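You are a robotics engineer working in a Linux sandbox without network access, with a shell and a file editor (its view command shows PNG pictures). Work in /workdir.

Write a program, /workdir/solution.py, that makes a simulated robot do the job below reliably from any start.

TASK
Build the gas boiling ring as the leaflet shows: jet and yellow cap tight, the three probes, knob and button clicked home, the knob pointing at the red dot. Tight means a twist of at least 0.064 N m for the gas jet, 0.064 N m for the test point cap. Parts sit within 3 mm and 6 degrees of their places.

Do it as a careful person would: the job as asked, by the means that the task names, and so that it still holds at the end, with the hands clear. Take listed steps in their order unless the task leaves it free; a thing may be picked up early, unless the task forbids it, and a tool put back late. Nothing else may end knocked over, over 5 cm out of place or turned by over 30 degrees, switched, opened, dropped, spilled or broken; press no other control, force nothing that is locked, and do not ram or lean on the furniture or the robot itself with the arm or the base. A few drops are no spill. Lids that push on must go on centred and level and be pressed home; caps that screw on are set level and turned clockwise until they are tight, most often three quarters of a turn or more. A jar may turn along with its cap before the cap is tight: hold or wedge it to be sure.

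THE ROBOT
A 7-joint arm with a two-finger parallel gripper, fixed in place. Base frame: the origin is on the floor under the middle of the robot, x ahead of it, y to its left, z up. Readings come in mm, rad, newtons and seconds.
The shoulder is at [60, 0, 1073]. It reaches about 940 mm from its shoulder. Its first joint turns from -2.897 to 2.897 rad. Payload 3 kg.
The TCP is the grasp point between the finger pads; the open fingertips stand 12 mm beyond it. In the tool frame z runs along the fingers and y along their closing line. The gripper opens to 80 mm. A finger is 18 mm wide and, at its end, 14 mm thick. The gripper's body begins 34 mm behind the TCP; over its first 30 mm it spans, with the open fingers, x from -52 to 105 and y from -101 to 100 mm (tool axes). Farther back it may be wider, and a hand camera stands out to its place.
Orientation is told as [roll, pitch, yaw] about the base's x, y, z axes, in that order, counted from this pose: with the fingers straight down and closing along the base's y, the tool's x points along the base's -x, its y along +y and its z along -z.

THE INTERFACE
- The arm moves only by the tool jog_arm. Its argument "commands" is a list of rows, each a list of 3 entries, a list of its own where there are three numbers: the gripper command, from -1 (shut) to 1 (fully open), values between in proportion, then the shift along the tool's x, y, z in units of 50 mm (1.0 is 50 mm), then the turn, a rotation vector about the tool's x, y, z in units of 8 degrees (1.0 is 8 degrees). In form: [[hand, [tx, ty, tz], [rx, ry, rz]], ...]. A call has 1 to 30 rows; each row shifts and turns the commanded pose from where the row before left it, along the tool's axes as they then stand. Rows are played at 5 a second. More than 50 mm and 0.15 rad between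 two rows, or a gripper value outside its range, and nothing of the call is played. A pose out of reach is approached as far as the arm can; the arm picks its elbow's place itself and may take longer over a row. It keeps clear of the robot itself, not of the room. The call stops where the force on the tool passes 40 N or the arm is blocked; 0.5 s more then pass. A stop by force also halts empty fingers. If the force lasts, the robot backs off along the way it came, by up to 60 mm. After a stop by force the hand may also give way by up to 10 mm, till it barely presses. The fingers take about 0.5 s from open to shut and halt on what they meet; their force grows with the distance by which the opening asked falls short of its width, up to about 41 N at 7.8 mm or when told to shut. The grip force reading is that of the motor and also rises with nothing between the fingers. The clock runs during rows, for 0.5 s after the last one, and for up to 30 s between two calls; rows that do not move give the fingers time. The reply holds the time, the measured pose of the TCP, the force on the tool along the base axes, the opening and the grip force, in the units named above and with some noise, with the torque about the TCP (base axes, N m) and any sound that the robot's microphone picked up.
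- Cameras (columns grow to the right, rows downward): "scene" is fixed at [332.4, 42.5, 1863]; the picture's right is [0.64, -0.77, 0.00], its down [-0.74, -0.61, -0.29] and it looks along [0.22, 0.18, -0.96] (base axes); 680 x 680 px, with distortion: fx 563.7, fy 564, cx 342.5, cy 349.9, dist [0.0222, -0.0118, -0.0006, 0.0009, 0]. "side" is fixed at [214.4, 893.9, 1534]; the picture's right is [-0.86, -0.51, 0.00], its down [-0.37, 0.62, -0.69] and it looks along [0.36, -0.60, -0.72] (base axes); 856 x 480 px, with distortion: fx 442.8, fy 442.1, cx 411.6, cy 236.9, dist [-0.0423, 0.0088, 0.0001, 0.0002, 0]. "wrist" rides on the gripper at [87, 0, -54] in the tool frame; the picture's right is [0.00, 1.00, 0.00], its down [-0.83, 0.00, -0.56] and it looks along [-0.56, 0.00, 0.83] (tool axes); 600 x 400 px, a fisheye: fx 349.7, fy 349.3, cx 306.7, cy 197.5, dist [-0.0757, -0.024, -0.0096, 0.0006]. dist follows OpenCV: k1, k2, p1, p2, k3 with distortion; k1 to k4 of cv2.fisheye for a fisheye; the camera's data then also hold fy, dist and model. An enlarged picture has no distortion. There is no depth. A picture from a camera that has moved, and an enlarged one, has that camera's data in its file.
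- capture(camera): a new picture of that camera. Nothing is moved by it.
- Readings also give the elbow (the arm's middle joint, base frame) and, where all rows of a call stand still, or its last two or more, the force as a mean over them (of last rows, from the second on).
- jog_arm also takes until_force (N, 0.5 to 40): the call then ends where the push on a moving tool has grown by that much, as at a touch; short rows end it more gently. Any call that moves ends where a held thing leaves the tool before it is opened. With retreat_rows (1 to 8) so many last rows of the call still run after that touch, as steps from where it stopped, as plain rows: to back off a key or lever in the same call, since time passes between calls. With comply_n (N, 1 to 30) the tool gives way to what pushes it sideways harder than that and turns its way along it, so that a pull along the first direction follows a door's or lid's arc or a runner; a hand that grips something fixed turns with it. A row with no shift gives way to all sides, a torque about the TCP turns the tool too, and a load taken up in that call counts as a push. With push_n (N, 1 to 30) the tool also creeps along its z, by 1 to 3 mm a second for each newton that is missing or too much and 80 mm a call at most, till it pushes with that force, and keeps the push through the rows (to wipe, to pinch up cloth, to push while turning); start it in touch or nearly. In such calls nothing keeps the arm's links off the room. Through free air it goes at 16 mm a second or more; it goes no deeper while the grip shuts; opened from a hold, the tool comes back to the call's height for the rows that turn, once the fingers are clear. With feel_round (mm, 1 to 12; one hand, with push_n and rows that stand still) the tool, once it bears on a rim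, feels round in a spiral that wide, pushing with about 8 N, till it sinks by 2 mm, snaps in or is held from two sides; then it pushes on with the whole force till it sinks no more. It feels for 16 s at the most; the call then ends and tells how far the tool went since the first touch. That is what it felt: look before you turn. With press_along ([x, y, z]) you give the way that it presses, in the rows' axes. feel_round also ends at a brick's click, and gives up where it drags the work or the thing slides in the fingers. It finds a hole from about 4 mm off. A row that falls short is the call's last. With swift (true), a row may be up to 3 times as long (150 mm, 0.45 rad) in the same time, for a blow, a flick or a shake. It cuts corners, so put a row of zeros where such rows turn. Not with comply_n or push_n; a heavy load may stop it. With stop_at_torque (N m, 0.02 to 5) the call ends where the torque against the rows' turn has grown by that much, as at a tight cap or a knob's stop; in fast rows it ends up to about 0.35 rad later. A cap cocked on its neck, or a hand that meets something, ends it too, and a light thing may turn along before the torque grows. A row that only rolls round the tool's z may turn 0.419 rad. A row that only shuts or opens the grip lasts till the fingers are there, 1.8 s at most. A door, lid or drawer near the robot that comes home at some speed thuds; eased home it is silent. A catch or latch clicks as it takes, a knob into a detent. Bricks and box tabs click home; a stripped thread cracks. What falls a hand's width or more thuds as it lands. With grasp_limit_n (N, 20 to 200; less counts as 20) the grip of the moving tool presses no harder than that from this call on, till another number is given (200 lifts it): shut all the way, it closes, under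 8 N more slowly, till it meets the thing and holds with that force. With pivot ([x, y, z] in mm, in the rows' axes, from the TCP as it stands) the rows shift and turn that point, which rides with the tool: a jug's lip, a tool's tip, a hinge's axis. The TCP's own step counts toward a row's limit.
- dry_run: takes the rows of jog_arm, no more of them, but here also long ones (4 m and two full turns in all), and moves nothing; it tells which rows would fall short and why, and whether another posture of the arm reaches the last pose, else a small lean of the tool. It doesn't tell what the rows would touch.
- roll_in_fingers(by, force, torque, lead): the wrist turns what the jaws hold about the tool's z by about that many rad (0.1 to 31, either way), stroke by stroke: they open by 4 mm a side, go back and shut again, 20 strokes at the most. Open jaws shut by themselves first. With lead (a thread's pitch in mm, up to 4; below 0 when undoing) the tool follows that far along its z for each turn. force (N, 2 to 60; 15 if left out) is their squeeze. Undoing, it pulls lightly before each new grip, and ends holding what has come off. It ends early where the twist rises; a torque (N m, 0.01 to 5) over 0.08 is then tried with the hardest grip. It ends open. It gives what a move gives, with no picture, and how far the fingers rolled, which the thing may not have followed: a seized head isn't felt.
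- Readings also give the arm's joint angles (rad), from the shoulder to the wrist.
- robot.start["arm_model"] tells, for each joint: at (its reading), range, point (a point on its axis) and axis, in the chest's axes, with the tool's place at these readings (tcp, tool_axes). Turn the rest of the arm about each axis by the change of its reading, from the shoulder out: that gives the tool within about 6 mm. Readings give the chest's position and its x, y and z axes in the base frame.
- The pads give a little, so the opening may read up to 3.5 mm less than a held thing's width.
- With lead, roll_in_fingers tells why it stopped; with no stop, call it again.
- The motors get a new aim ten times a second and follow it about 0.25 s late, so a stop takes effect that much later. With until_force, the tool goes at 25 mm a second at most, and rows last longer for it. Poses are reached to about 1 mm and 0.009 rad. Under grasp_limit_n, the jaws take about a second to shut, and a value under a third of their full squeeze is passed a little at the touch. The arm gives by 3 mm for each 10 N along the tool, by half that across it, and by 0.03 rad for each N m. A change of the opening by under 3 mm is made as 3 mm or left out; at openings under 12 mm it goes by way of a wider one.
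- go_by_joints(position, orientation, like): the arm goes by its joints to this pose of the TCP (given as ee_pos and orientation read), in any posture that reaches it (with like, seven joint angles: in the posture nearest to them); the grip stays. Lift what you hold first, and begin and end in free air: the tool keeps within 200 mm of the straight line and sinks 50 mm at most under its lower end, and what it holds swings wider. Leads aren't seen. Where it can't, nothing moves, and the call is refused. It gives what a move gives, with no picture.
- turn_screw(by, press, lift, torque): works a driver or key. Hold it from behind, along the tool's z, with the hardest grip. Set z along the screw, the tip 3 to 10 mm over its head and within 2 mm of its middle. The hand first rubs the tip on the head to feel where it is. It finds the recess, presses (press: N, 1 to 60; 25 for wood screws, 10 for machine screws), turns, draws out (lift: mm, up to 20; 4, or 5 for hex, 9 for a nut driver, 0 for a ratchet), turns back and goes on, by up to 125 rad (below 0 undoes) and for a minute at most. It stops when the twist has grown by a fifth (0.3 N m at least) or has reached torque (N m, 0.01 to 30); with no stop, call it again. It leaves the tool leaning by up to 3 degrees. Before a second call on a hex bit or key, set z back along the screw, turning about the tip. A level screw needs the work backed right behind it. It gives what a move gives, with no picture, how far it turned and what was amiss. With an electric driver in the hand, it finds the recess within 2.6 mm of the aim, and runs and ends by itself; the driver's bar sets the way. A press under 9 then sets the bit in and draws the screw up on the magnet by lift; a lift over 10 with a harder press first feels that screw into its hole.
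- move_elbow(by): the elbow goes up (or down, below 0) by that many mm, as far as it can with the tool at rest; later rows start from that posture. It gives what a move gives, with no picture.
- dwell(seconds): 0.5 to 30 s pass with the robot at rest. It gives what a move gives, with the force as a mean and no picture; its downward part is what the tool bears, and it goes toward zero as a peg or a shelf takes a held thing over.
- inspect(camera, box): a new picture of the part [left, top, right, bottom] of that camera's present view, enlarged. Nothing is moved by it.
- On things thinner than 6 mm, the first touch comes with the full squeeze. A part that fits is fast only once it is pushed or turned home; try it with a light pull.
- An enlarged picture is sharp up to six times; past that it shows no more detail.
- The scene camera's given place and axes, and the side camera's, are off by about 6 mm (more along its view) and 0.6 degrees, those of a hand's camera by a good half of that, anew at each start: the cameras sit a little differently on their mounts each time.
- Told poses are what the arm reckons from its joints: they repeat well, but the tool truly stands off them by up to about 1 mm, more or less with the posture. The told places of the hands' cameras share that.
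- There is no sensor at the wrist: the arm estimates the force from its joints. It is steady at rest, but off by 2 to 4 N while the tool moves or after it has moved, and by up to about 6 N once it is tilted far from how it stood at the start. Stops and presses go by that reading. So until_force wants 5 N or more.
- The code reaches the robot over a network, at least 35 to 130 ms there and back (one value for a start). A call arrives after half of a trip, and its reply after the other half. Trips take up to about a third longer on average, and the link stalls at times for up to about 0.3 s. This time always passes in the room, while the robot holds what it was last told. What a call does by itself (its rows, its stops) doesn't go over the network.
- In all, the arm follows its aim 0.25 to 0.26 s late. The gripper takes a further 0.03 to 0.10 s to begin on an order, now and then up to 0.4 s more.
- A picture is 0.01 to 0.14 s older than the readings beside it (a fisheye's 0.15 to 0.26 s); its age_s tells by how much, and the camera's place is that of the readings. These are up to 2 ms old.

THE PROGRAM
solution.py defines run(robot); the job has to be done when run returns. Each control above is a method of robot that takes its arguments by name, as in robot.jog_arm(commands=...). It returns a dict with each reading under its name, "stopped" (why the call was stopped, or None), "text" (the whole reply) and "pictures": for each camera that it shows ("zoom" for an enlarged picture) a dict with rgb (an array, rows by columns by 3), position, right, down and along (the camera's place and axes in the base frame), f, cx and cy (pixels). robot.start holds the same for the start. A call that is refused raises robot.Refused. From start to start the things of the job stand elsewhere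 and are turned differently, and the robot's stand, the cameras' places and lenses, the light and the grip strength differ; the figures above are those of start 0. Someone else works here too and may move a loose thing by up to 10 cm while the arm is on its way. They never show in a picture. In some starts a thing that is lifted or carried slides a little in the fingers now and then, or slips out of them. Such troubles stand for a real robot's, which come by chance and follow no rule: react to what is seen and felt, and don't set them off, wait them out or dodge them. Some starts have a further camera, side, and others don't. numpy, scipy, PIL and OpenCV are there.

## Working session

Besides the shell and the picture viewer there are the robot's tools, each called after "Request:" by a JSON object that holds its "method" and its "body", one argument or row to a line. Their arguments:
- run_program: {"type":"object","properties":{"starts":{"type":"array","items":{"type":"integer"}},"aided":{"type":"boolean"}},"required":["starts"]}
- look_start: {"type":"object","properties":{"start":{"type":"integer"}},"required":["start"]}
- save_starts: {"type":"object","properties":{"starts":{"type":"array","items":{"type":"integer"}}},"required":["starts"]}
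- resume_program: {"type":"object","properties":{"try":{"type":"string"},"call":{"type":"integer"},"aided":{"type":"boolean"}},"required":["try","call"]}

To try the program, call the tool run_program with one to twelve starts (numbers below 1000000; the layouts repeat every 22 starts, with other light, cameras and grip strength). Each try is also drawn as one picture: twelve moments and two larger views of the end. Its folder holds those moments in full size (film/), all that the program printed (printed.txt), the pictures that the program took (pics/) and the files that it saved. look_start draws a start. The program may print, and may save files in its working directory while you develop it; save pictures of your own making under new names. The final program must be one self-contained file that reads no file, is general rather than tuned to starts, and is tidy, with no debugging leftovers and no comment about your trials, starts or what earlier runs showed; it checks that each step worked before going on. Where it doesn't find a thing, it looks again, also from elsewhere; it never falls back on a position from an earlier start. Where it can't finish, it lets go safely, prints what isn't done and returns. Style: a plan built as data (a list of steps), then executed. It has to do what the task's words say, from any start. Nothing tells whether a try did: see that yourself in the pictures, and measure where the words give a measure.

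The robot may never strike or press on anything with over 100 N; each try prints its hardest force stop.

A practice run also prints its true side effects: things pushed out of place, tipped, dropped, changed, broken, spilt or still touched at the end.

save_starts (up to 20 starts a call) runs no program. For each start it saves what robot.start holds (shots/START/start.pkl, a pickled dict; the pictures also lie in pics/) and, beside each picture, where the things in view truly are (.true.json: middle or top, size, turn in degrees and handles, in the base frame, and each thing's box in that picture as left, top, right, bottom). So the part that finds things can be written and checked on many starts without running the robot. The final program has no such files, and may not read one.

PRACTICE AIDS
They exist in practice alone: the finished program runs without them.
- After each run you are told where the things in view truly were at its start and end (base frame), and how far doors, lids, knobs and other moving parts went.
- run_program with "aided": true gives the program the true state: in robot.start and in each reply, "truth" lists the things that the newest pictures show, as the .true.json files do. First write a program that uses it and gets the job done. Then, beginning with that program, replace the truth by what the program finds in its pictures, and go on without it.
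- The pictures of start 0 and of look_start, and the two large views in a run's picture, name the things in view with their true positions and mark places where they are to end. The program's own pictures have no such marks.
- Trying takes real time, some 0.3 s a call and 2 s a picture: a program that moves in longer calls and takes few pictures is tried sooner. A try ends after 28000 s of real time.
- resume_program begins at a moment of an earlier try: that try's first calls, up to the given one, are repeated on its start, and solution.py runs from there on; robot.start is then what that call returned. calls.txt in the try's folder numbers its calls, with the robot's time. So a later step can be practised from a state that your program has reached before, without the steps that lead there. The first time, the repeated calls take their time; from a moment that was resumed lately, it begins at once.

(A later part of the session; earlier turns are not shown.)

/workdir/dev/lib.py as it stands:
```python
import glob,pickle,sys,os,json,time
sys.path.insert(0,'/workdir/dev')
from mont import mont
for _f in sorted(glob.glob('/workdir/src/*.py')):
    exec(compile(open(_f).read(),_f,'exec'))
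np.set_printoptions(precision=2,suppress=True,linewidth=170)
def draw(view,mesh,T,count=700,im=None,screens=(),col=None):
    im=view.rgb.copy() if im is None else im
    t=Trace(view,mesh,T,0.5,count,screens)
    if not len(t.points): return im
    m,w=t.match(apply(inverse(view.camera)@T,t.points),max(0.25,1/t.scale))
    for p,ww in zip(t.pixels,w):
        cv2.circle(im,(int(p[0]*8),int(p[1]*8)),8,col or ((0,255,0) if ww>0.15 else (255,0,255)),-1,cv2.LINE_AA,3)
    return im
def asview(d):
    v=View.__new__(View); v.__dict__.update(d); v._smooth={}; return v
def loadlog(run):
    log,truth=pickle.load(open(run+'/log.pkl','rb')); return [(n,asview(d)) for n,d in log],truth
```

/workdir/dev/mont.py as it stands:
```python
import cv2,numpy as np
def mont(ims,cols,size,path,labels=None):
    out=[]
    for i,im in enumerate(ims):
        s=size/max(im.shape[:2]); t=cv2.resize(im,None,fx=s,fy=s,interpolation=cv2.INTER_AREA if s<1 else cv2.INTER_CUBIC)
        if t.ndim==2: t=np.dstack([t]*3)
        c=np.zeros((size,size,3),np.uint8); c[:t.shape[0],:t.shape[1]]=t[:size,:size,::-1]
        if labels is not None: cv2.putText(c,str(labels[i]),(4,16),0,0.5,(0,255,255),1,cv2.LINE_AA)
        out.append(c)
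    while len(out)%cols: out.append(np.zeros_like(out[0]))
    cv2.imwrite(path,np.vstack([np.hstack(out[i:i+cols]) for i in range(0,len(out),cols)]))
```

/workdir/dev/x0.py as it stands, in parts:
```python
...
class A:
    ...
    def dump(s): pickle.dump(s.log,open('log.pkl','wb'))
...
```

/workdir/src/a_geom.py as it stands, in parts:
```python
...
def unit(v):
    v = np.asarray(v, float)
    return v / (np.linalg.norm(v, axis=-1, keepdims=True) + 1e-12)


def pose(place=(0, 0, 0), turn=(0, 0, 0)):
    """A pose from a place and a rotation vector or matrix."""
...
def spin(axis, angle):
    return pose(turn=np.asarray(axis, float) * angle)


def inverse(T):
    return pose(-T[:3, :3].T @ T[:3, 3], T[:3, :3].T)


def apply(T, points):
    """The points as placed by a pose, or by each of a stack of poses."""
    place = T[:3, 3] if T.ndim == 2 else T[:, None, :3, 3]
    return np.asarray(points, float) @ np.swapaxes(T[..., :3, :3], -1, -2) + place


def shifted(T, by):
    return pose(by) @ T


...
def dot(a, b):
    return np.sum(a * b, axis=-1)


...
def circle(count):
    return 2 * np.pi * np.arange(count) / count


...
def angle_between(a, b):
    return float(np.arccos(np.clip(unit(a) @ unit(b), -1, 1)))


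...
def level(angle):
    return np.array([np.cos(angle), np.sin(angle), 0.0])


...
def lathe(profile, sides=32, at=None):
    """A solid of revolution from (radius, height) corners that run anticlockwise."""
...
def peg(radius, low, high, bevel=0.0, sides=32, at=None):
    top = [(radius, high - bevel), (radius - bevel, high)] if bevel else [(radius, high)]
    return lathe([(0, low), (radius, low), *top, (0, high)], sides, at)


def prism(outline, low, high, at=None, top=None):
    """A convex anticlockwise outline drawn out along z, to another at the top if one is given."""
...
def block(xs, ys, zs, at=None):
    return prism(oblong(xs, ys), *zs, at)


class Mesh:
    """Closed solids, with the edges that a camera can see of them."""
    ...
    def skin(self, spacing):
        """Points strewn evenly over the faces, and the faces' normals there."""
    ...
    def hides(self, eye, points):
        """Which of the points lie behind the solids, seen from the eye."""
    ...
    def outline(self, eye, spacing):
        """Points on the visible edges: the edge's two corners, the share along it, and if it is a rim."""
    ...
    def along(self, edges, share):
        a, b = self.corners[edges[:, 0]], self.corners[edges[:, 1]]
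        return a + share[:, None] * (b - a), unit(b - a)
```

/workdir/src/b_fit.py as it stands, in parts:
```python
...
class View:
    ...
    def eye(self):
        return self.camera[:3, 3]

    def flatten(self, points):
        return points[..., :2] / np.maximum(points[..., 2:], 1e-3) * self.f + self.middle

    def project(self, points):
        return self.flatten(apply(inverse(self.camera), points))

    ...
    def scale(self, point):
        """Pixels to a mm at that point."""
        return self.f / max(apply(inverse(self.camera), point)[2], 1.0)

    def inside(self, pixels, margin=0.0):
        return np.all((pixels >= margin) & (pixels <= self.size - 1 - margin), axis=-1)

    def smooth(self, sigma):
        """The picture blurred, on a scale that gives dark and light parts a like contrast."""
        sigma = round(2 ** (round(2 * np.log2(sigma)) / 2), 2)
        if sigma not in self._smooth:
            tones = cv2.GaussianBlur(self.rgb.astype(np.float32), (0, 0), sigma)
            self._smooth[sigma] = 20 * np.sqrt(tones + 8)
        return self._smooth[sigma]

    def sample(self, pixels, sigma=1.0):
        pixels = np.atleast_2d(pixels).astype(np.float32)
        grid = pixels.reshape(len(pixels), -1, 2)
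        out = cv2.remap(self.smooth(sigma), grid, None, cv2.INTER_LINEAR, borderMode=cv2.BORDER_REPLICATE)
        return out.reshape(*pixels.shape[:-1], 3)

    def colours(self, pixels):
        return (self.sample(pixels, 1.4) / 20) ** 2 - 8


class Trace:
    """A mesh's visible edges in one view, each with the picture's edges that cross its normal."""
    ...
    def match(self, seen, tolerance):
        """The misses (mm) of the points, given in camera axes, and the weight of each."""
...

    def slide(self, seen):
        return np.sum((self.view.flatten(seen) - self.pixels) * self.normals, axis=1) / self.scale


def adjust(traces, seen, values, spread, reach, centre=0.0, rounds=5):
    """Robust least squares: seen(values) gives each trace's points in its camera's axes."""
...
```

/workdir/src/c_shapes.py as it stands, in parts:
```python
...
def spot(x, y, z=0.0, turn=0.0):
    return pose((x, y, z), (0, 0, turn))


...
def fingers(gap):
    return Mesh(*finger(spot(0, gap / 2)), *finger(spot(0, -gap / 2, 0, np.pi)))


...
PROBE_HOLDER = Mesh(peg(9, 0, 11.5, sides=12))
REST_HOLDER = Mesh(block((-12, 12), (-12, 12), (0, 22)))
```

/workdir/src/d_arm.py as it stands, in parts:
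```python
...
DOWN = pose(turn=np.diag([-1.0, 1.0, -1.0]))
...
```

View /workdir/v/a.png

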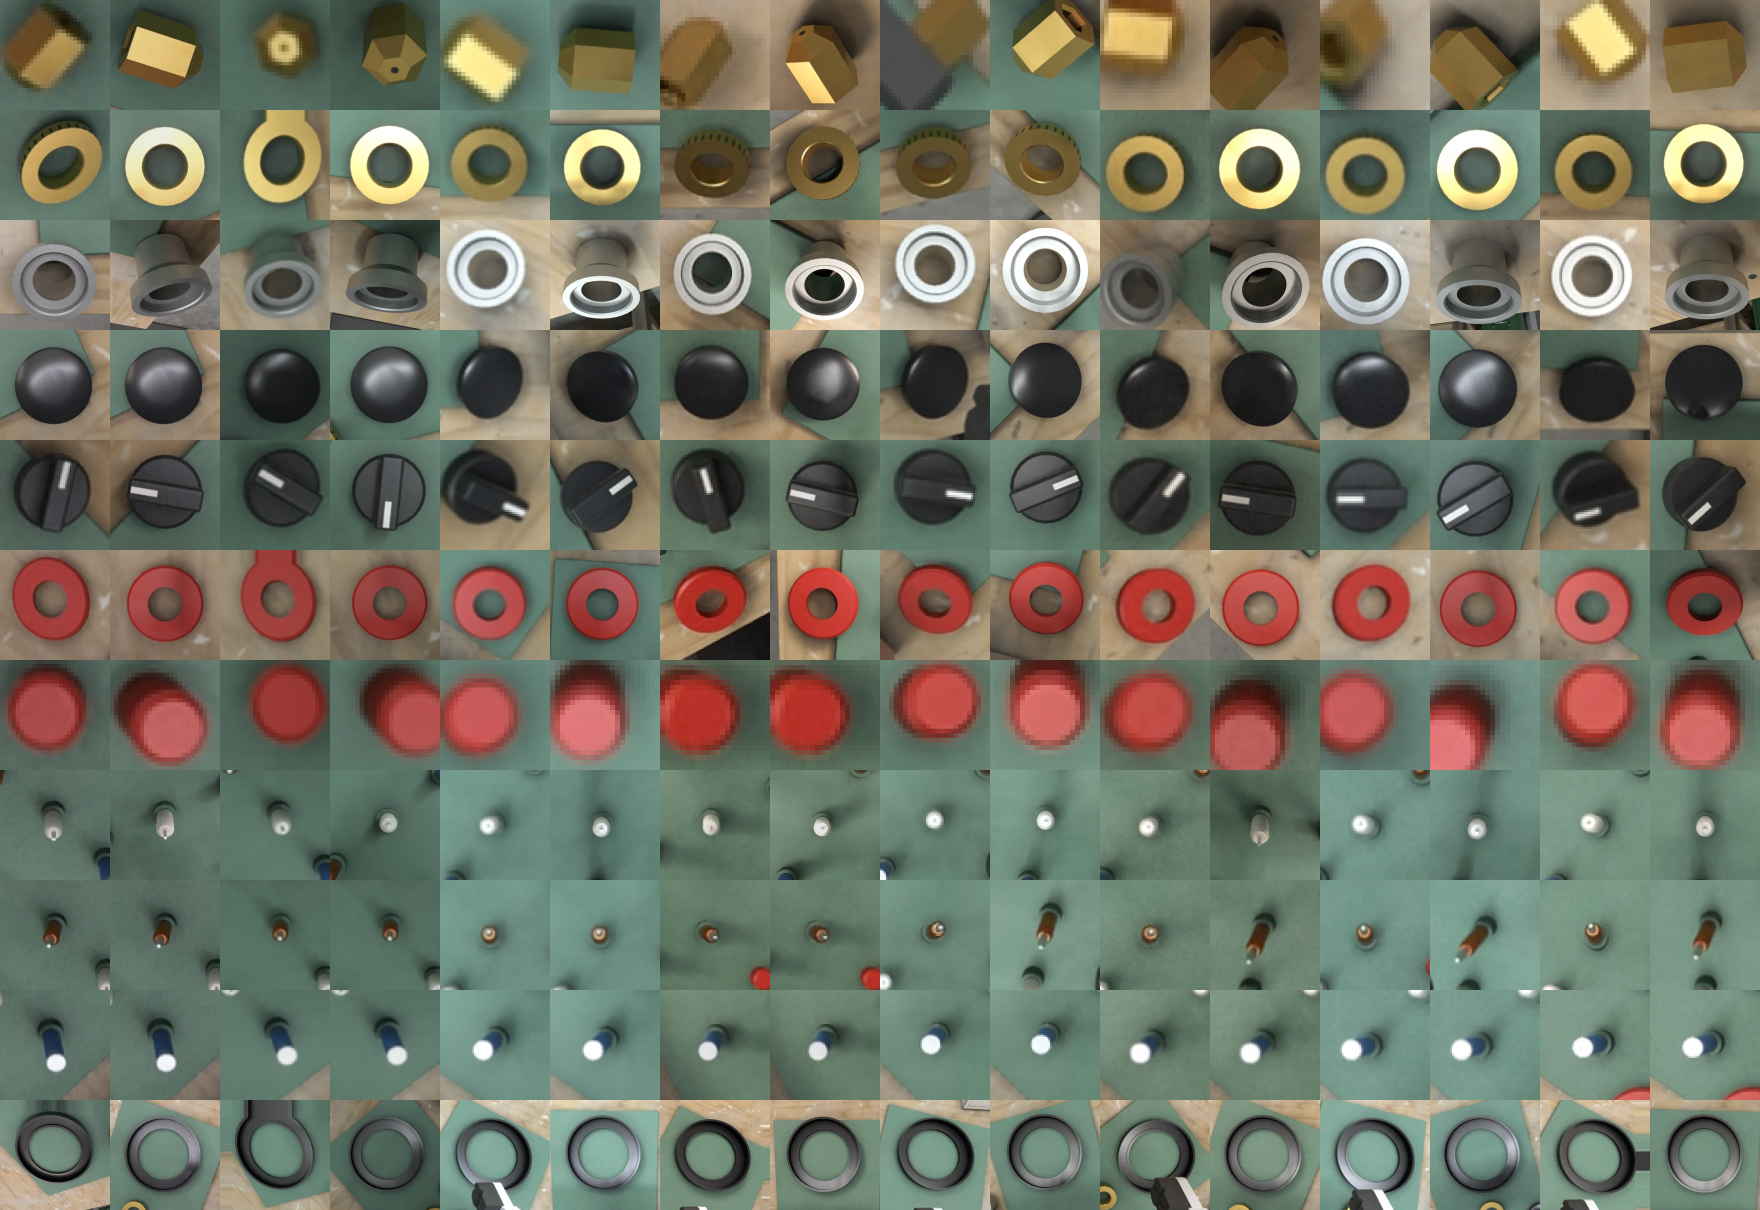

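```bash
cd /workdir; cat > src/g_parts.py <<'EOF'


# ---------------------------------------------------------------- the parts and the ways to hold them

@dataclass
class Hold:
    """The tool's pose in a part's frame, the part's width there, and how poor a hold it is."""
    at: np.ndarray
    width: float
    cost: float


def holds(width, band, best, turns=(0,), aside=0.0, offsets=(0,), leans=(0, 15, 25, 35, 45, 55), cost=0.0):
    """The holds across a band of a part's height, with the hand leaning about the jaws' closing line."""
    found = []
    line = np.linspace(*band, 41)[:, None] * Z
    for lean, offset, height in itertools.product(np.unique([leans, np.negative(leans)]), offsets,
                                                  np.arange(best - 9, best + 10, 1.5)):
        at = pose((offset, 0, height)) @ spin(Y, np.radians(lean)) @ DOWN
        x, _, z = apply(inverse(at), line).T
        touch = np.mean((np.abs(x) < 8.5) & (z > -5.5) & (z < 11)) * (band[1] - band[0])
        if touch >= 3:
            poor = cost + 6 / touch + (lean / 30) ** 2 + 0.02 * abs(lean) + 0.15 * abs(offset) + 0.08 * abs(height - best)
            found += [Hold(spot(0, aside, 0, turn) @ at, width, poor) for turn in turns]
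    return found


@dataclass(eq=False)
class Kind:
    """A sort of part: z is its axis, and its foot is at z = 0."""
    name: str
    paint: str
    mesh: Mesh
    holds: list
    falls: tuple
    order: int = 0
    holder: Mesh = None

    def __post_init__(self):
        self.holds.sort(key=lambda hold: hold.cost)

    def spins(self, count=24):
        """Turns about its axis that leave it looking the same."""
        return np.array([spin(Z, angle) for angle in circle(self.order or count)])

    @functools.cache
    def lies(self, fallen):
        """The ways it may be turned as it rests on the bench, on its foot or otherwise."""
        if fallen:
            return [spin(Z, yaw) @ fall for fall in self.falls
                    for yaw in circle(1 if fall[2, 2] < -0.99 and not self.order else 18)]
        tilts = [np.eye(4)] + [spin(level(way), 0.3) for way in circle(0 if self.holder else 6)]
        return [tilt @ spin(Z, yaw / (self.order or 1)) for tilt in tilts
                for yaw in circle(24 // self.order if self.order else 1)]


def probe(name, paint, tip):
    shape = lathe([(0, 0), (4.5, 0), (4.5, 11.6), (6, 11.6), (6, 38), (4, 41), *tip], 16)
    return Kind(name, paint, Mesh(shape), holds(12, (12, 38), 33, leans=(0, 15, 30, 45)) + holds(12, (12, 38), 28, **LYING),
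                (ON_SIDE,), holder=PROBE_HOLDER)


ON_SIDE, UPSIDE_DOWN = spin(Y, np.pi / 2), spin(Y, np.pi)
LYING = dict(offsets=(-10, -8.5, -7, -5.5, -4, 4, 5.5, 7, 8.5, 10), leans=(35, 45, 55, 90), cost=1.0)
BOTH_WAYS = (0, np.pi)

YELLOW_CAP = Kind('test point cap', 'yellow', Mesh(peg(9, 0, 15, 1, 24)),
                  holds(18, (0, 14), 15) + holds(18, (0, 14), 12, **LYING), (ON_SIDE, UPSIDE_DOWN))
JET = Kind('gas jet', 'brass', Mesh(lathe([(0, 10), (4.3, 10), (4.3, 1), (5.3, 0), (8.5, 0), (8.5, 16), (4, 20), (0, 20)], 6)),
           holds(14.7, (0, 16), 14, (0, np.pi / 3), cost=0) and [], (ON_SIDE @ spin(Z, np.pi / 6), spin(Y, 2.2) @ spin(Z, np.pi / 6)), 6)
JET.holds = holds(14.7, (0, 16), 14) + holds(17, (0, 16), 12, (np.pi / 6,), **LYING)
IGNITER = probe('igniter', 'white', [(1, 41), (1, 53), (0, 53)])
THERMOCOUPLE = probe('thermocouple', 'copper', [(3, 41), (3, 50), (1.2, 56), (0, 56)])
PILOT = probe('pilot burner', 'blue', [(6, 47.1), (6, 50), (0, 50)])
SPILL_RING = Kind('spill ring', 'black', Mesh(lathe([(60.8, 0), (86.7, 0), (86.7, 17.6), (82, 17.6), (82, 2.8), (64.75, 2.8),
                                                     (64.75, 6.2), (60.8, 6.2)], 48)),
                  holds(4.7, (3, 17.6), 16.5, BOTH_WAYS, aside=84.3, leans=(0, 15, 30)), (UPSIDE_DOWN,))
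BODY = Kind('burner body', 'steel', Mesh(lathe([(15.5, 0), (21, 0), (21, 26), (23, 34), (29, 34), (29, 44), (23.7, 44),
                                                (22.5, 42.8), (22.5, 36), (15.5, 36)])),
            holds(58, (34, 44), 42), (spin(Y, 1.33), UPSIDE_DOWN))
FLAME_RING = Kind('flame ring', 'brass', Mesh(lathe([(16, 0), (21, 0), (21, 7), (29, 7), (29, 19), (17, 19), (16, 18)])),
                  holds(58, (7, 19), 19.5), (UPSIDE_DOWN,))
BURNER_CAP = Kind('burner cap', 'black', Mesh(lathe([(0, 0), (15, 0), (15, 5.7), (29, 5.7), (29, 13.2), (18, 15.5), (0, 16)])),
                  holds(58, (5.7, 13.2), 16.5), (UPSIDE_DOWN,))
PAN_REST = Kind('pan rest', 'black', Mesh(block((-7, 7), (-7, 7), (0, 80.5)),
                                          prism([(-73.9, 72), (-7, 58.9), (-7, 80.6), (-70.8, 80.6), (-73.9, 78.7)],
                                                -6, 6, spin(X, np.pi / 2))),
                holds(14, (30, 80.5), 73, BOTH_WAYS), (spin(X, np.pi / 2), spin(X, -np.pi / 2)), 1, REST_HOLDER)
BEZEL = Kind('knob bezel', 'red', Mesh(lathe([(12.5, 0), (28, 0), (28, 6), (26, 8), (12.5, 8)])),
             holds(56, (0, 6), 12.8), (UPSIDE_DOWN,))
POINTER = Mesh(block((-1.6, 1.6), (3.9, 17.1), (28, 28.3)))
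KNOB = Kind('gas knob', 'black', Mesh(peg(20, 0, 13, 2), block((-5, 5), (-18.6, 18.6), (13, 28.2)),
                                      block((-1.6, 1.6), (3.9, 17.1), (28, 28.3))),
            holds(10, (13, 28.2), 26, (np.pi / 2, -np.pi / 2)) + holds(40, (0, 11), 14, circle(12), leans=(0, 20), cost=1.5),
            (spin(Y, 2.25), spin(Y, -2.25), UPSIDE_DOWN), 1)
BUTTON = Kind('spark button', 'red', Mesh(peg(9, 0, 16, 2, 24)),
              holds(18, (0, 14), 15) + holds(18, (0, 14), 12, **LYING), (ON_SIDE, UPSIDE_DOWN))
EOF
cat > src/h_find.py <<'EOF'


# ---------------------------------------------------------------- finding things in pictures

def hand_screens(view):
    return [(fingers(round(view.opening + 0.5)), view.tool)] if view.tool is not None else []


def fit(mesh, T, views, spread, reaches, screens=(), count=220, only=None):
    """The pose near T that suits the pictures, and how well each bears it out (0 to 1).

    spread: how far the pose may be off, along x, y, z (mm) and about them (rad), in the room's axes."""
    middle = apply(T, mesh.middle)

    def placed(values):
        return pose(middle + values[:3], values[3:]) @ pose(-middle) @ T

    def seen(values):
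        return [apply(inverse(t.view.camera) @ placed(values), t.points) for t in traces]

    values = np.zeros(6)
    for reach in reaches:
        traces = [Trace(view, mesh, placed(values), reach, count, [*screens, *hand_screens(view)], only) for view in views]
        values = adjust(traces, seen, values, spread, reach)
    return placed(values), [t.support(points, reaches[-1] / 2) for t, points in zip(traces, seen(values))]


def search(view, mesh, poses, radius, step, count=70):
    """Slides each pose over the level; gives them at their best places, the most like the picture first."""
    marks = np.arange(-radius, radius + step / 2, step)
    shifts = np.array([(x, y, 0) for x in marks for y in marks], np.float32)
    grain = view.grain(step * view.scale(apply(poses[0], mesh.middle)) * 0.6)
    to_camera, found = inverse(view.camera), []
    slides = (shifts @ to_camera[:3, :3].T).astype(np.float32)
    for T in poses:
        points, tangents = mesh.along(*mesh.outline(apply(inverse(T), view.eye), 5 * mesh.size / count)[:2])
        seen = apply(to_camera @ T, points)
        way = unit(view.flatten(apply(to_camera @ T, points + 0.1 * tangents)) - view.flatten(seen)) @ [1, 1j]
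        pixels = view.flatten(seen.astype(np.float32) + slides[:, None]).astype(np.float32)
        likeness = cv2.remap(grain, pixels, None, cv2.INTER_LINEAR).view(np.complex64)[..., 0] @ -np.conj(way ** 2)
        best = np.argmax(likeness.real)
        found.append((likeness[best].real / (len(points) + 8), shifted(T, shifts[best])))
    return [T for _, T in sorted(found, key=lambda pair: -pair[0])]
EOF
python - <<'EOF'
p='/workdir/src/b_fit.py'; s=open(p).read()
s=s.replace('''    def sample(self, pixels, sigma=1.0):''','''    def grain(self, sigma):
        """Where the picture has edges and which way they face, as vectors at twice their angle."""
        key = 'grain', round(2 * np.log2(max(sigma, 0.7)))
        if key not in self._kept:
            sigma = 2 ** (key[1] / 2)
            tones = self.smooth(max(0.5 * sigma, 0.7))
            dx, dy = (cv2.Sobel(tones, -1, *order) * max(0.5 * sigma, 1.2) / 3 for order in ((1, 0), (0, 1)))
            power = dot(dx, dx) + dot(dy, dy)
            facing = np.dstack([dot(dx, dx) - dot(dy, dy), 2 * dot(dx, dy)]) / (power + 250)[..., None]
            self._kept[key] = cv2.GaussianBlur(facing, (0, 0), sigma)
        return self._kept[key]

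    def sample(self, pixels, sigma=1.0):''').replace('_smooth','_kept')
s=s.replace('''    def slide(self, seen):''','''    def support(self, seen, tolerance):
        """How well the picture's edges bear out the points (0 to 1)."""
        weights = self.match(seen, max(tolerance, 1 / self.scale))[1]
        return float(weights.sum() / (len(weights) + 5))

    def slide(self, seen):''')
open(p,'w').write(s)
p='/workdir/src/g_parts.py'; s=open(p).read()
s=s.replace('''holds(14.7, (0, 16), 14, (0, np.pi / 3), cost=0) and [], (ON_SIDE''','''holds(14.7, (0, 16), 14) + holds(17, (0, 16), 12, (np.pi / 6,), **LYING),
           (ON_SIDE''').replace("JET.holds = holds(14.7, (0, 16), 14) + holds(17, (0, 16), 12, (np.pi / 6,), **LYING)\n","")
open(p,'w').write(s)
EOF
sed -i 's/_smooth/_kept/g' dev/lib.py dev/collect.py
cat > dev/t1.py <<'EOF'
from lib import *
KINDS={k.name:k for k in globals().values() if isinstance(k,Kind)}
runs=sorted(glob.glob('runs/01[34]_start*'))
out=[];S={}
for r in runs:
    L,truth=loadlog(r); row=[]
    for t in truth:
        if t['name'] not in KINDS: continue
        k=KINDS[t['name']]; c=np.array(t['centre'],float)
        for nm,v in L:
            p=v.project(c); h=int(k.mesh.size*.75*v.scale(c))
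            if nm in('tile',k.name) and v.inside(p,h*.8) and p[1]<430:
                t0=time.time()
                lies=k.lies(t['tilt']>45)
                P=search(v,k.mesh,[pose(c)@R@pose(-k.mesh.middle) for R in lies],8,1.0)
                t1=time.time()
                res=[fit(k.mesh,T,[v],[4,4,1.5,.15,.15,.15] if not k.holder else [4,4,1.5,.02,.02,.1],(3,2,1.2),count=150) for T in P[:3]]
                T,s=max(res,key=lambda x:x[1][0])
                row.append(f"{k.name[-6:]}:{s[0]:.2f}/{np.linalg.norm(apply(T,k.mesh.middle)-c):.0f}/{np.degrees(angle_between(T[:3,2],Z))-t['tilt']:.0f}")
                pts,nr=k.mesh.skin(k.mesh.size/16); eye=apply(inverse(T),v.eye); vis=dot(nr,unit(eye-pts))>0.3; pts=pts[vis]; pts=pts[~k.mesh.hides(eye,pts)]
                S.setdefault(k.name,[]).append(v.colours(v.project(apply(T,pts))))
                if nm=='tile' and r==runs[3]: print(k.name,round(t1-t0,2),round(time.time()-t1,2))
                if s[0]<0.3: out.append(cv2.getRectSubPix(draw(v,k.mesh,T,60),(2*h,2*h),tuple(p)))
    print(r[-8:],' '.join(row))
pickle.dump(S,open('dev/cols.pkl','wb'))
if out: mont(out[:48],12,150,'v/a.png')
EOF
python dev/t1.py
```

```text
3_start0 l ring:0.51/4/2 r body:0.54/3/-2 r body:0.35/3/-1 e ring:0.53/3/1 e ring:0.53/6/3 e ring:0.30/3/13 er cap:0.48/2/14 n rest:0.46/3/-2 n rest:0.46/2/-2 n rest:0.43/3/-2 n rest:0.47/4/-1  bezel:0.59/4/3  bezel:0.60/1/10  bezel:0.50/3/6 as jet:0.32/4/-2 as jet:0.43/3/-3 as jet:0.35/4/-1 gniter:0.29/2/0 gniter:0.46/1/0 couple:0.39/2/0 burner:0.51/1/0 s knob:0.49/1/1 s knob:0.55/1/2 s knob:0.51/2/2 button:0.61/2/2 button:0.58/1/1
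3_start4 l ring:0.46/5/2 r body:0.45/5/-1 r body:0.62/5/-2 r body:0.69/5/-0 e ring:0.34/3/13 er cap:0.69/5/17 er cap:0.65/4/7 n rest:0.46/4/-2 n rest:0.46/6/-1 n rest:0.34/10/-2 n rest:0.37/9/-2 n rest:0.47/6/-1  bezel:0.54/5/2  bezel:0.62/5/2 as jet:0.40/4/1 as jet:0.43/5/1 as jet:0.53/4/2 as jet:0.59/4/0 gniter:0.33/5/0 gniter:0.47/3/0 couple:0.44/5/0 burner:0.46/5/0 s knob:0.45/5/1 s knob:0.51/7/2 s knob:0.59/3/1 button:0.52/4/1 button:0.56/6/2
_start10 l ring:0.43/7/3 l ring:0.52/4/1 r body:0.51/4/1 r body:0.42/3/1 r body:0.69/4/1 r body:0.74/5/0 e ring:0.57/5/1 e ring:0.53/3/1 er cap:0.46/8/-5 er cap:0.57/3/1 n rest:0.50/2/-1 n rest:0.44/1/-2 n rest:0.27/5/-2 n rest:0.47/2/-1 n rest:0.43/1/-1  bezel:0.55/4/2  bezel:0.66/3/2 as jet:0.34/7/-0 as jet:0.38/4/-0 as jet:0.46/6/2 as jet:0.31/4/2 gniter:0.30/3/0 gniter:0.59/3/0 couple:0.39/4/0 burner:0.48/3/1 s knob:0.39/5/0 s knob:0.40/3/-1 button:0.47/4/4 button:0.52/4/4
spill ring 0.07 0.06
spill ring 0.07 0.07
burner body 0.02 0.04
burner body 0.03 0.04
flame ring 0.02 0.03
burner cap 0.01 0.02
pan rest 0.06 0.02
pan rest 0.02 0.02
pan rest 0.02 0.02
pan rest 0.06 0.03
pan rest 0.03 0.02
pan rest 0.02 0.02
knob bezel 0.02 0.03
gas jet 0.06 0.02
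gas jet 0.05 0.02
igniter 0.0 0.01
thermocouple 0.0 0.01
pilot burner 0.0 0.01
gas knob 0.36 0.03
spark button 0.01 0.02
_start14 l ring:0.37/8/2 l ring:0.34/4/14 r body:0.54/6/1 r body:0.34/2/0 r body:0.42/3/5 r body:0.39/3/3 e ring:0.45/3/1 e ring:0.31/5/-3 er cap:0.52/5/5 er cap:0.39/1/17 n rest:0.51/2/-2 n rest:0.49/2/-2 n rest:0.28/5/-2 n rest:0.41/2/-1 n rest:0.45/5/-1 n rest:0.45/1/-1  bezel:0.58/5/2  bezel:0.42/3/2 as jet:0.32/7/-2 as jet:0.30/7/-2 as jet:0.30/2/-1 as jet:0.31/5/32 gniter:0.38/3/0 gniter:0.52/2/0 couple:0.44/4/1 burner:0.41/2/0 s knob:0.43/4/2 s knob:0.44/2/1 button:0.45/5/2
_start18 l ring:0.62/5/0 l ring:0.56/5/1 r body:0.59/6/2 r body:0.46/5/1 r body:0.74/5/0 r body:0.75/5/0 e ring:0.47/4/-0 e ring:0.55/5/0 er cap:0.62/4/0 er cap:0.67/3/0 n rest:0.53/4/-2 n rest:0.52/2/-1 n rest:0.46/3/-2 n rest:0.26/6/-2 n rest:0.47/3/-1 n rest:0.49/5/-2  bezel:0.57/4/-1  bezel:0.67/4/-1 as jet:0.25/8/-6 as jet:0.31/6/-8 as jet:0.33/5/-0 as jet:0.28/5/39 gniter:0.40/3/0 gniter:0.61/4/0 couple:0.43/4/1 couple:0.44/4/0 burner:0.54/4/0 s knob:0.43/3/1 s knob:0.67/4/1 button:0.48/3/14 button:0.54/4/3
4_start2 l ring:0.42/3/2 l ring:0.39/4/19 r body:0.40/8/-1 r body:0.34/9/3 r body:0.33/8/-5 r body:0.29/6/8 e ring:0.50/7/5 e ring:0.27/8/11 er cap:0.67/5/-1 er cap:0.37/5/-5 n rest:0.48/6/-2 n rest:0.41/4/-1 n rest:0.36/6/-2 n rest:0.20/6/-2 n rest:0.43/6/-2 n rest:0.45/9/-2  bezel:0.52/1/2  bezel:0.44/3/3  bezel:0.37/4/15 as jet:0.42/4/-0 as jet:0.23/9/-1 as jet:0.29/3/-3 as jet:0.34/10/30 gniter:0.35/6/0 gniter:0.34/5/0 couple:0.43/4/0 couple:0.45/8/0 burner:0.43/6/0 s knob:0.47/2/1 s knob:0.41/4/1 button:0.49/2/1 button:0.49/5/2
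4_start8 l ring:0.37/4/3 l ring:0.38/4/15 r body:0.29/8/3 r body:0.27/8/3 e ring:0.50/9/5 e ring:0.25/6/13 er cap:0.62/5/13 er cap:0.38/7/1 n rest:0.39/9/-2 n rest:0.41/9/-2 n rest:0.36/8/-2 n rest:0.31/11/-2 n rest:0.44/7/-2 n rest:0.32/9/-2  bezel:0.49/3/2  bezel:0.41/6/7  bezel:0.35/7/6 as jet:0.28/9/-5 as jet:0.22/9/-34 as jet:0.37/9/-43 as jet:0.30/2/-1 gniter:0.40/10/0 gniter:0.44/6/1 couple:0.38/8/0 couple:0.27/7/0 burner:0.43/9/0 s knob:0.40/5/2 s knob:0.52/6/3 button:0.54/5/10 button:0.50/9/2
4_start9 l ring:0.46/4/5 r body:0.52/2/2 r body:0.47/6/2 r body:0.43/2/2 r body:0.60/5/0 e ring:0.53/3/4 e ring:0.27/3/13 er cap:0.68/3/-0 er cap:0.47/3/-8 n rest:0.26/1/-2 n rest:0.33/5/-1 n rest:0.23/2/-2 n rest:0.20/9/-2 n rest:0.16/5/-2 n rest:0.46/4/-2  bezel:0.56/2/4  bezel:0.50/3/2 as jet:0.40/1/-0 as jet:0.27/1/2 as jet:0.41/3/-3 as jet:0.38/2/0 gniter:0.39/3/0 gniter:0.47/1/0 couple:0.40/2/1 couple:0.42/3/0 burner:0.50/2/0 s knob:0.49/1/-1 s knob:0.34/0/-2 button:0.56/2/2 button:0.53/2/2
```

```bash
cd /workdir; cat > dev/t2.py <<'EOF'
from lib import *
S=pickle.load(open('dev/cols.pkl','rb'))
runs=sorted(glob.glob('runs/01[34]_start*'))
bg=np.vstack([v.rgb[100:430:6,::6].reshape(-1,3) for r in runs for n,v in loadlog(r)[0] if n in('tile','gas jet','flame ring')]).astype(float)
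def plot(c,name):
    c=np.maximum(c,0)+6
    a,b=np.log(c[:,0]/c[:,1]),np.log(c[:,1]/c[:,2]); im=np.full((300,600,3),255,np.uint8)
    for k in np.arange(-1,1.6,.5):
        cv2.line(im,(int(100+k*120),0),(int(100+k*120),299),(200,200,200) if k else (0,0,0),1)
        cv2.line(im,(0,int(200-k*120)),(299,int(200-k*120)),(200,200,200) if k else (0,0,0),1)
        cv2.line(im,(300,int(200-k*120)),(599,int(200-k*120)),(200,200,200) if k else (0,0,0),1)
    for x,y,col in zip(a,b,c):
        cc=tuple(int(min(u,230)) for u in col)
        im[np.clip(int(200-y*120),0,299),np.clip(int(100+x*120),0,299)]=cc
        im[np.clip(int(200-y*120),0,299),np.clip(int(320+col.max()),0,599)]=cc
    cv2.putText(im,name,(310,20),0,.6,(0,0,0),1); return im[...,::-1]
ims=[plot(bg,'bg')]+[plot(np.vstack(v),k) for k,v in S.items()]
while len(ims)%3: ims.append(ims[0]*0)
cv2.imwrite('v/a.png',np.vstack([np.hstack(ims[i:i+3]) for i in range(0,len(ims),3)]))
EOF
python dev/t2.py
```

```text
(no output)
```

View /workdir/v/a.png

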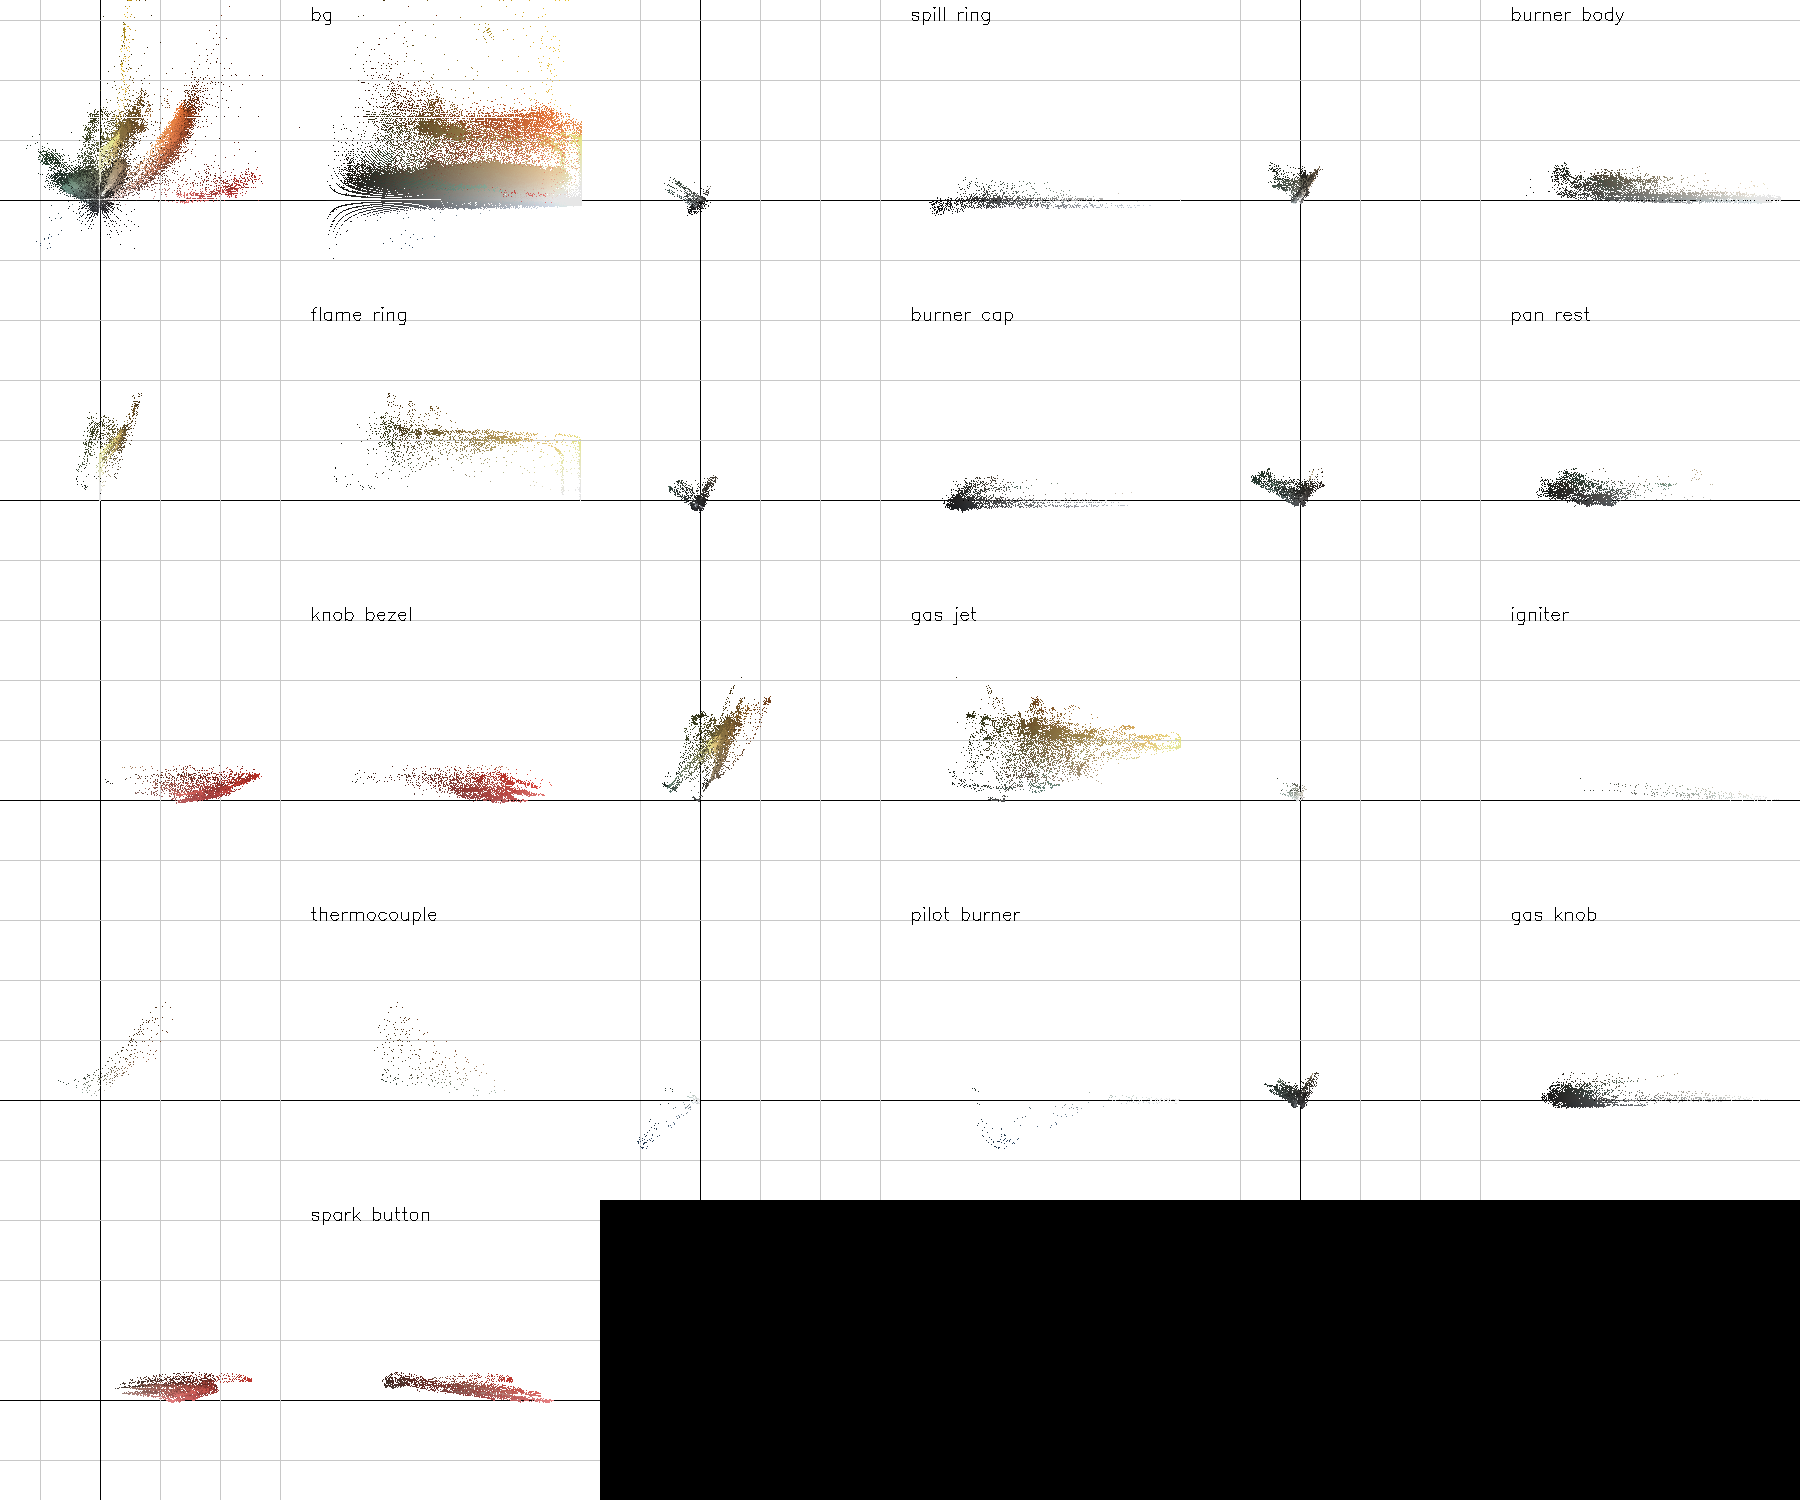

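```bash
cd /workdir; python - <<'EOF'
import sys;sys.path.insert(0,'dev')
from lib import *
A={}
for i in range(22):
    th=[]
    for c in('scene','side','wrist'): th+=json.load(open(f'shots/{i}/pics/000_{c}.true.json'))['things']
    b=[x for x in th if x['name']=='gas boiling ring'][0]
    B=np.array([*b['centre'][:2],0]); n=level(np.radians(b['yaw']+90)); B=B+15*n; n*=np.sign(n@B); e=np.cross(n,Z)
    for t in th: A.setdefault(t['name'],{})[i,round(t['centre'][1]/20)]=((t['centre']-B)@e,(t['centre']-B)@n,np.hypot(t['centre'][0]-60,t['centre'][1]),t['tilt'])
for k,v in A.items():
    v=np.array(list(v.values())); print(f'{k:18}',len(v),v.min(0).round(),v.max(0).round())
EOF
```

```text
gas boiling ring   22 [ -0. -15. 521.   0.] [  0.  15. 666.   0.]
spill ring         22 [-336.  -29.  723.    0.] [-254.   88.  859.    0.]
burner body        22 [-540. -266.  670.    0.] [-314.  -11.  888.   18.]
flame ring         22 [-368. -200.  610.    0.] [-264.  -71.  760.   19.]
burner cap         22 [-258. -213.  480.    0.] [-163. -114.  670.   24.]
pan rest           88 [184.  -1. 562.   2.] [427. 169. 775.   2.]
knob bezel         22 [ 168. -266.  342.    0.] [498.  67. 677.  14.]
gas jet            22 [ 380. -137.  401.    0.] [506. 155. 761. 126.]
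igniter            22 [250. -81. 469.   0.] [298.  66. 649.   0.]
thermocouple       22 [305. -87. 474.   0.] [352.  62. 662.   0.]
pilot burner       22 [195. -76. 463.   0.] [243.  71. 640.   0.]
gas knob           22 [ 216. -235.  318.    0.] [349. -74. 524.  24.]
spark button       22 [ 302. -144.  416.    0.] [372.   4. 617.   0.]
```

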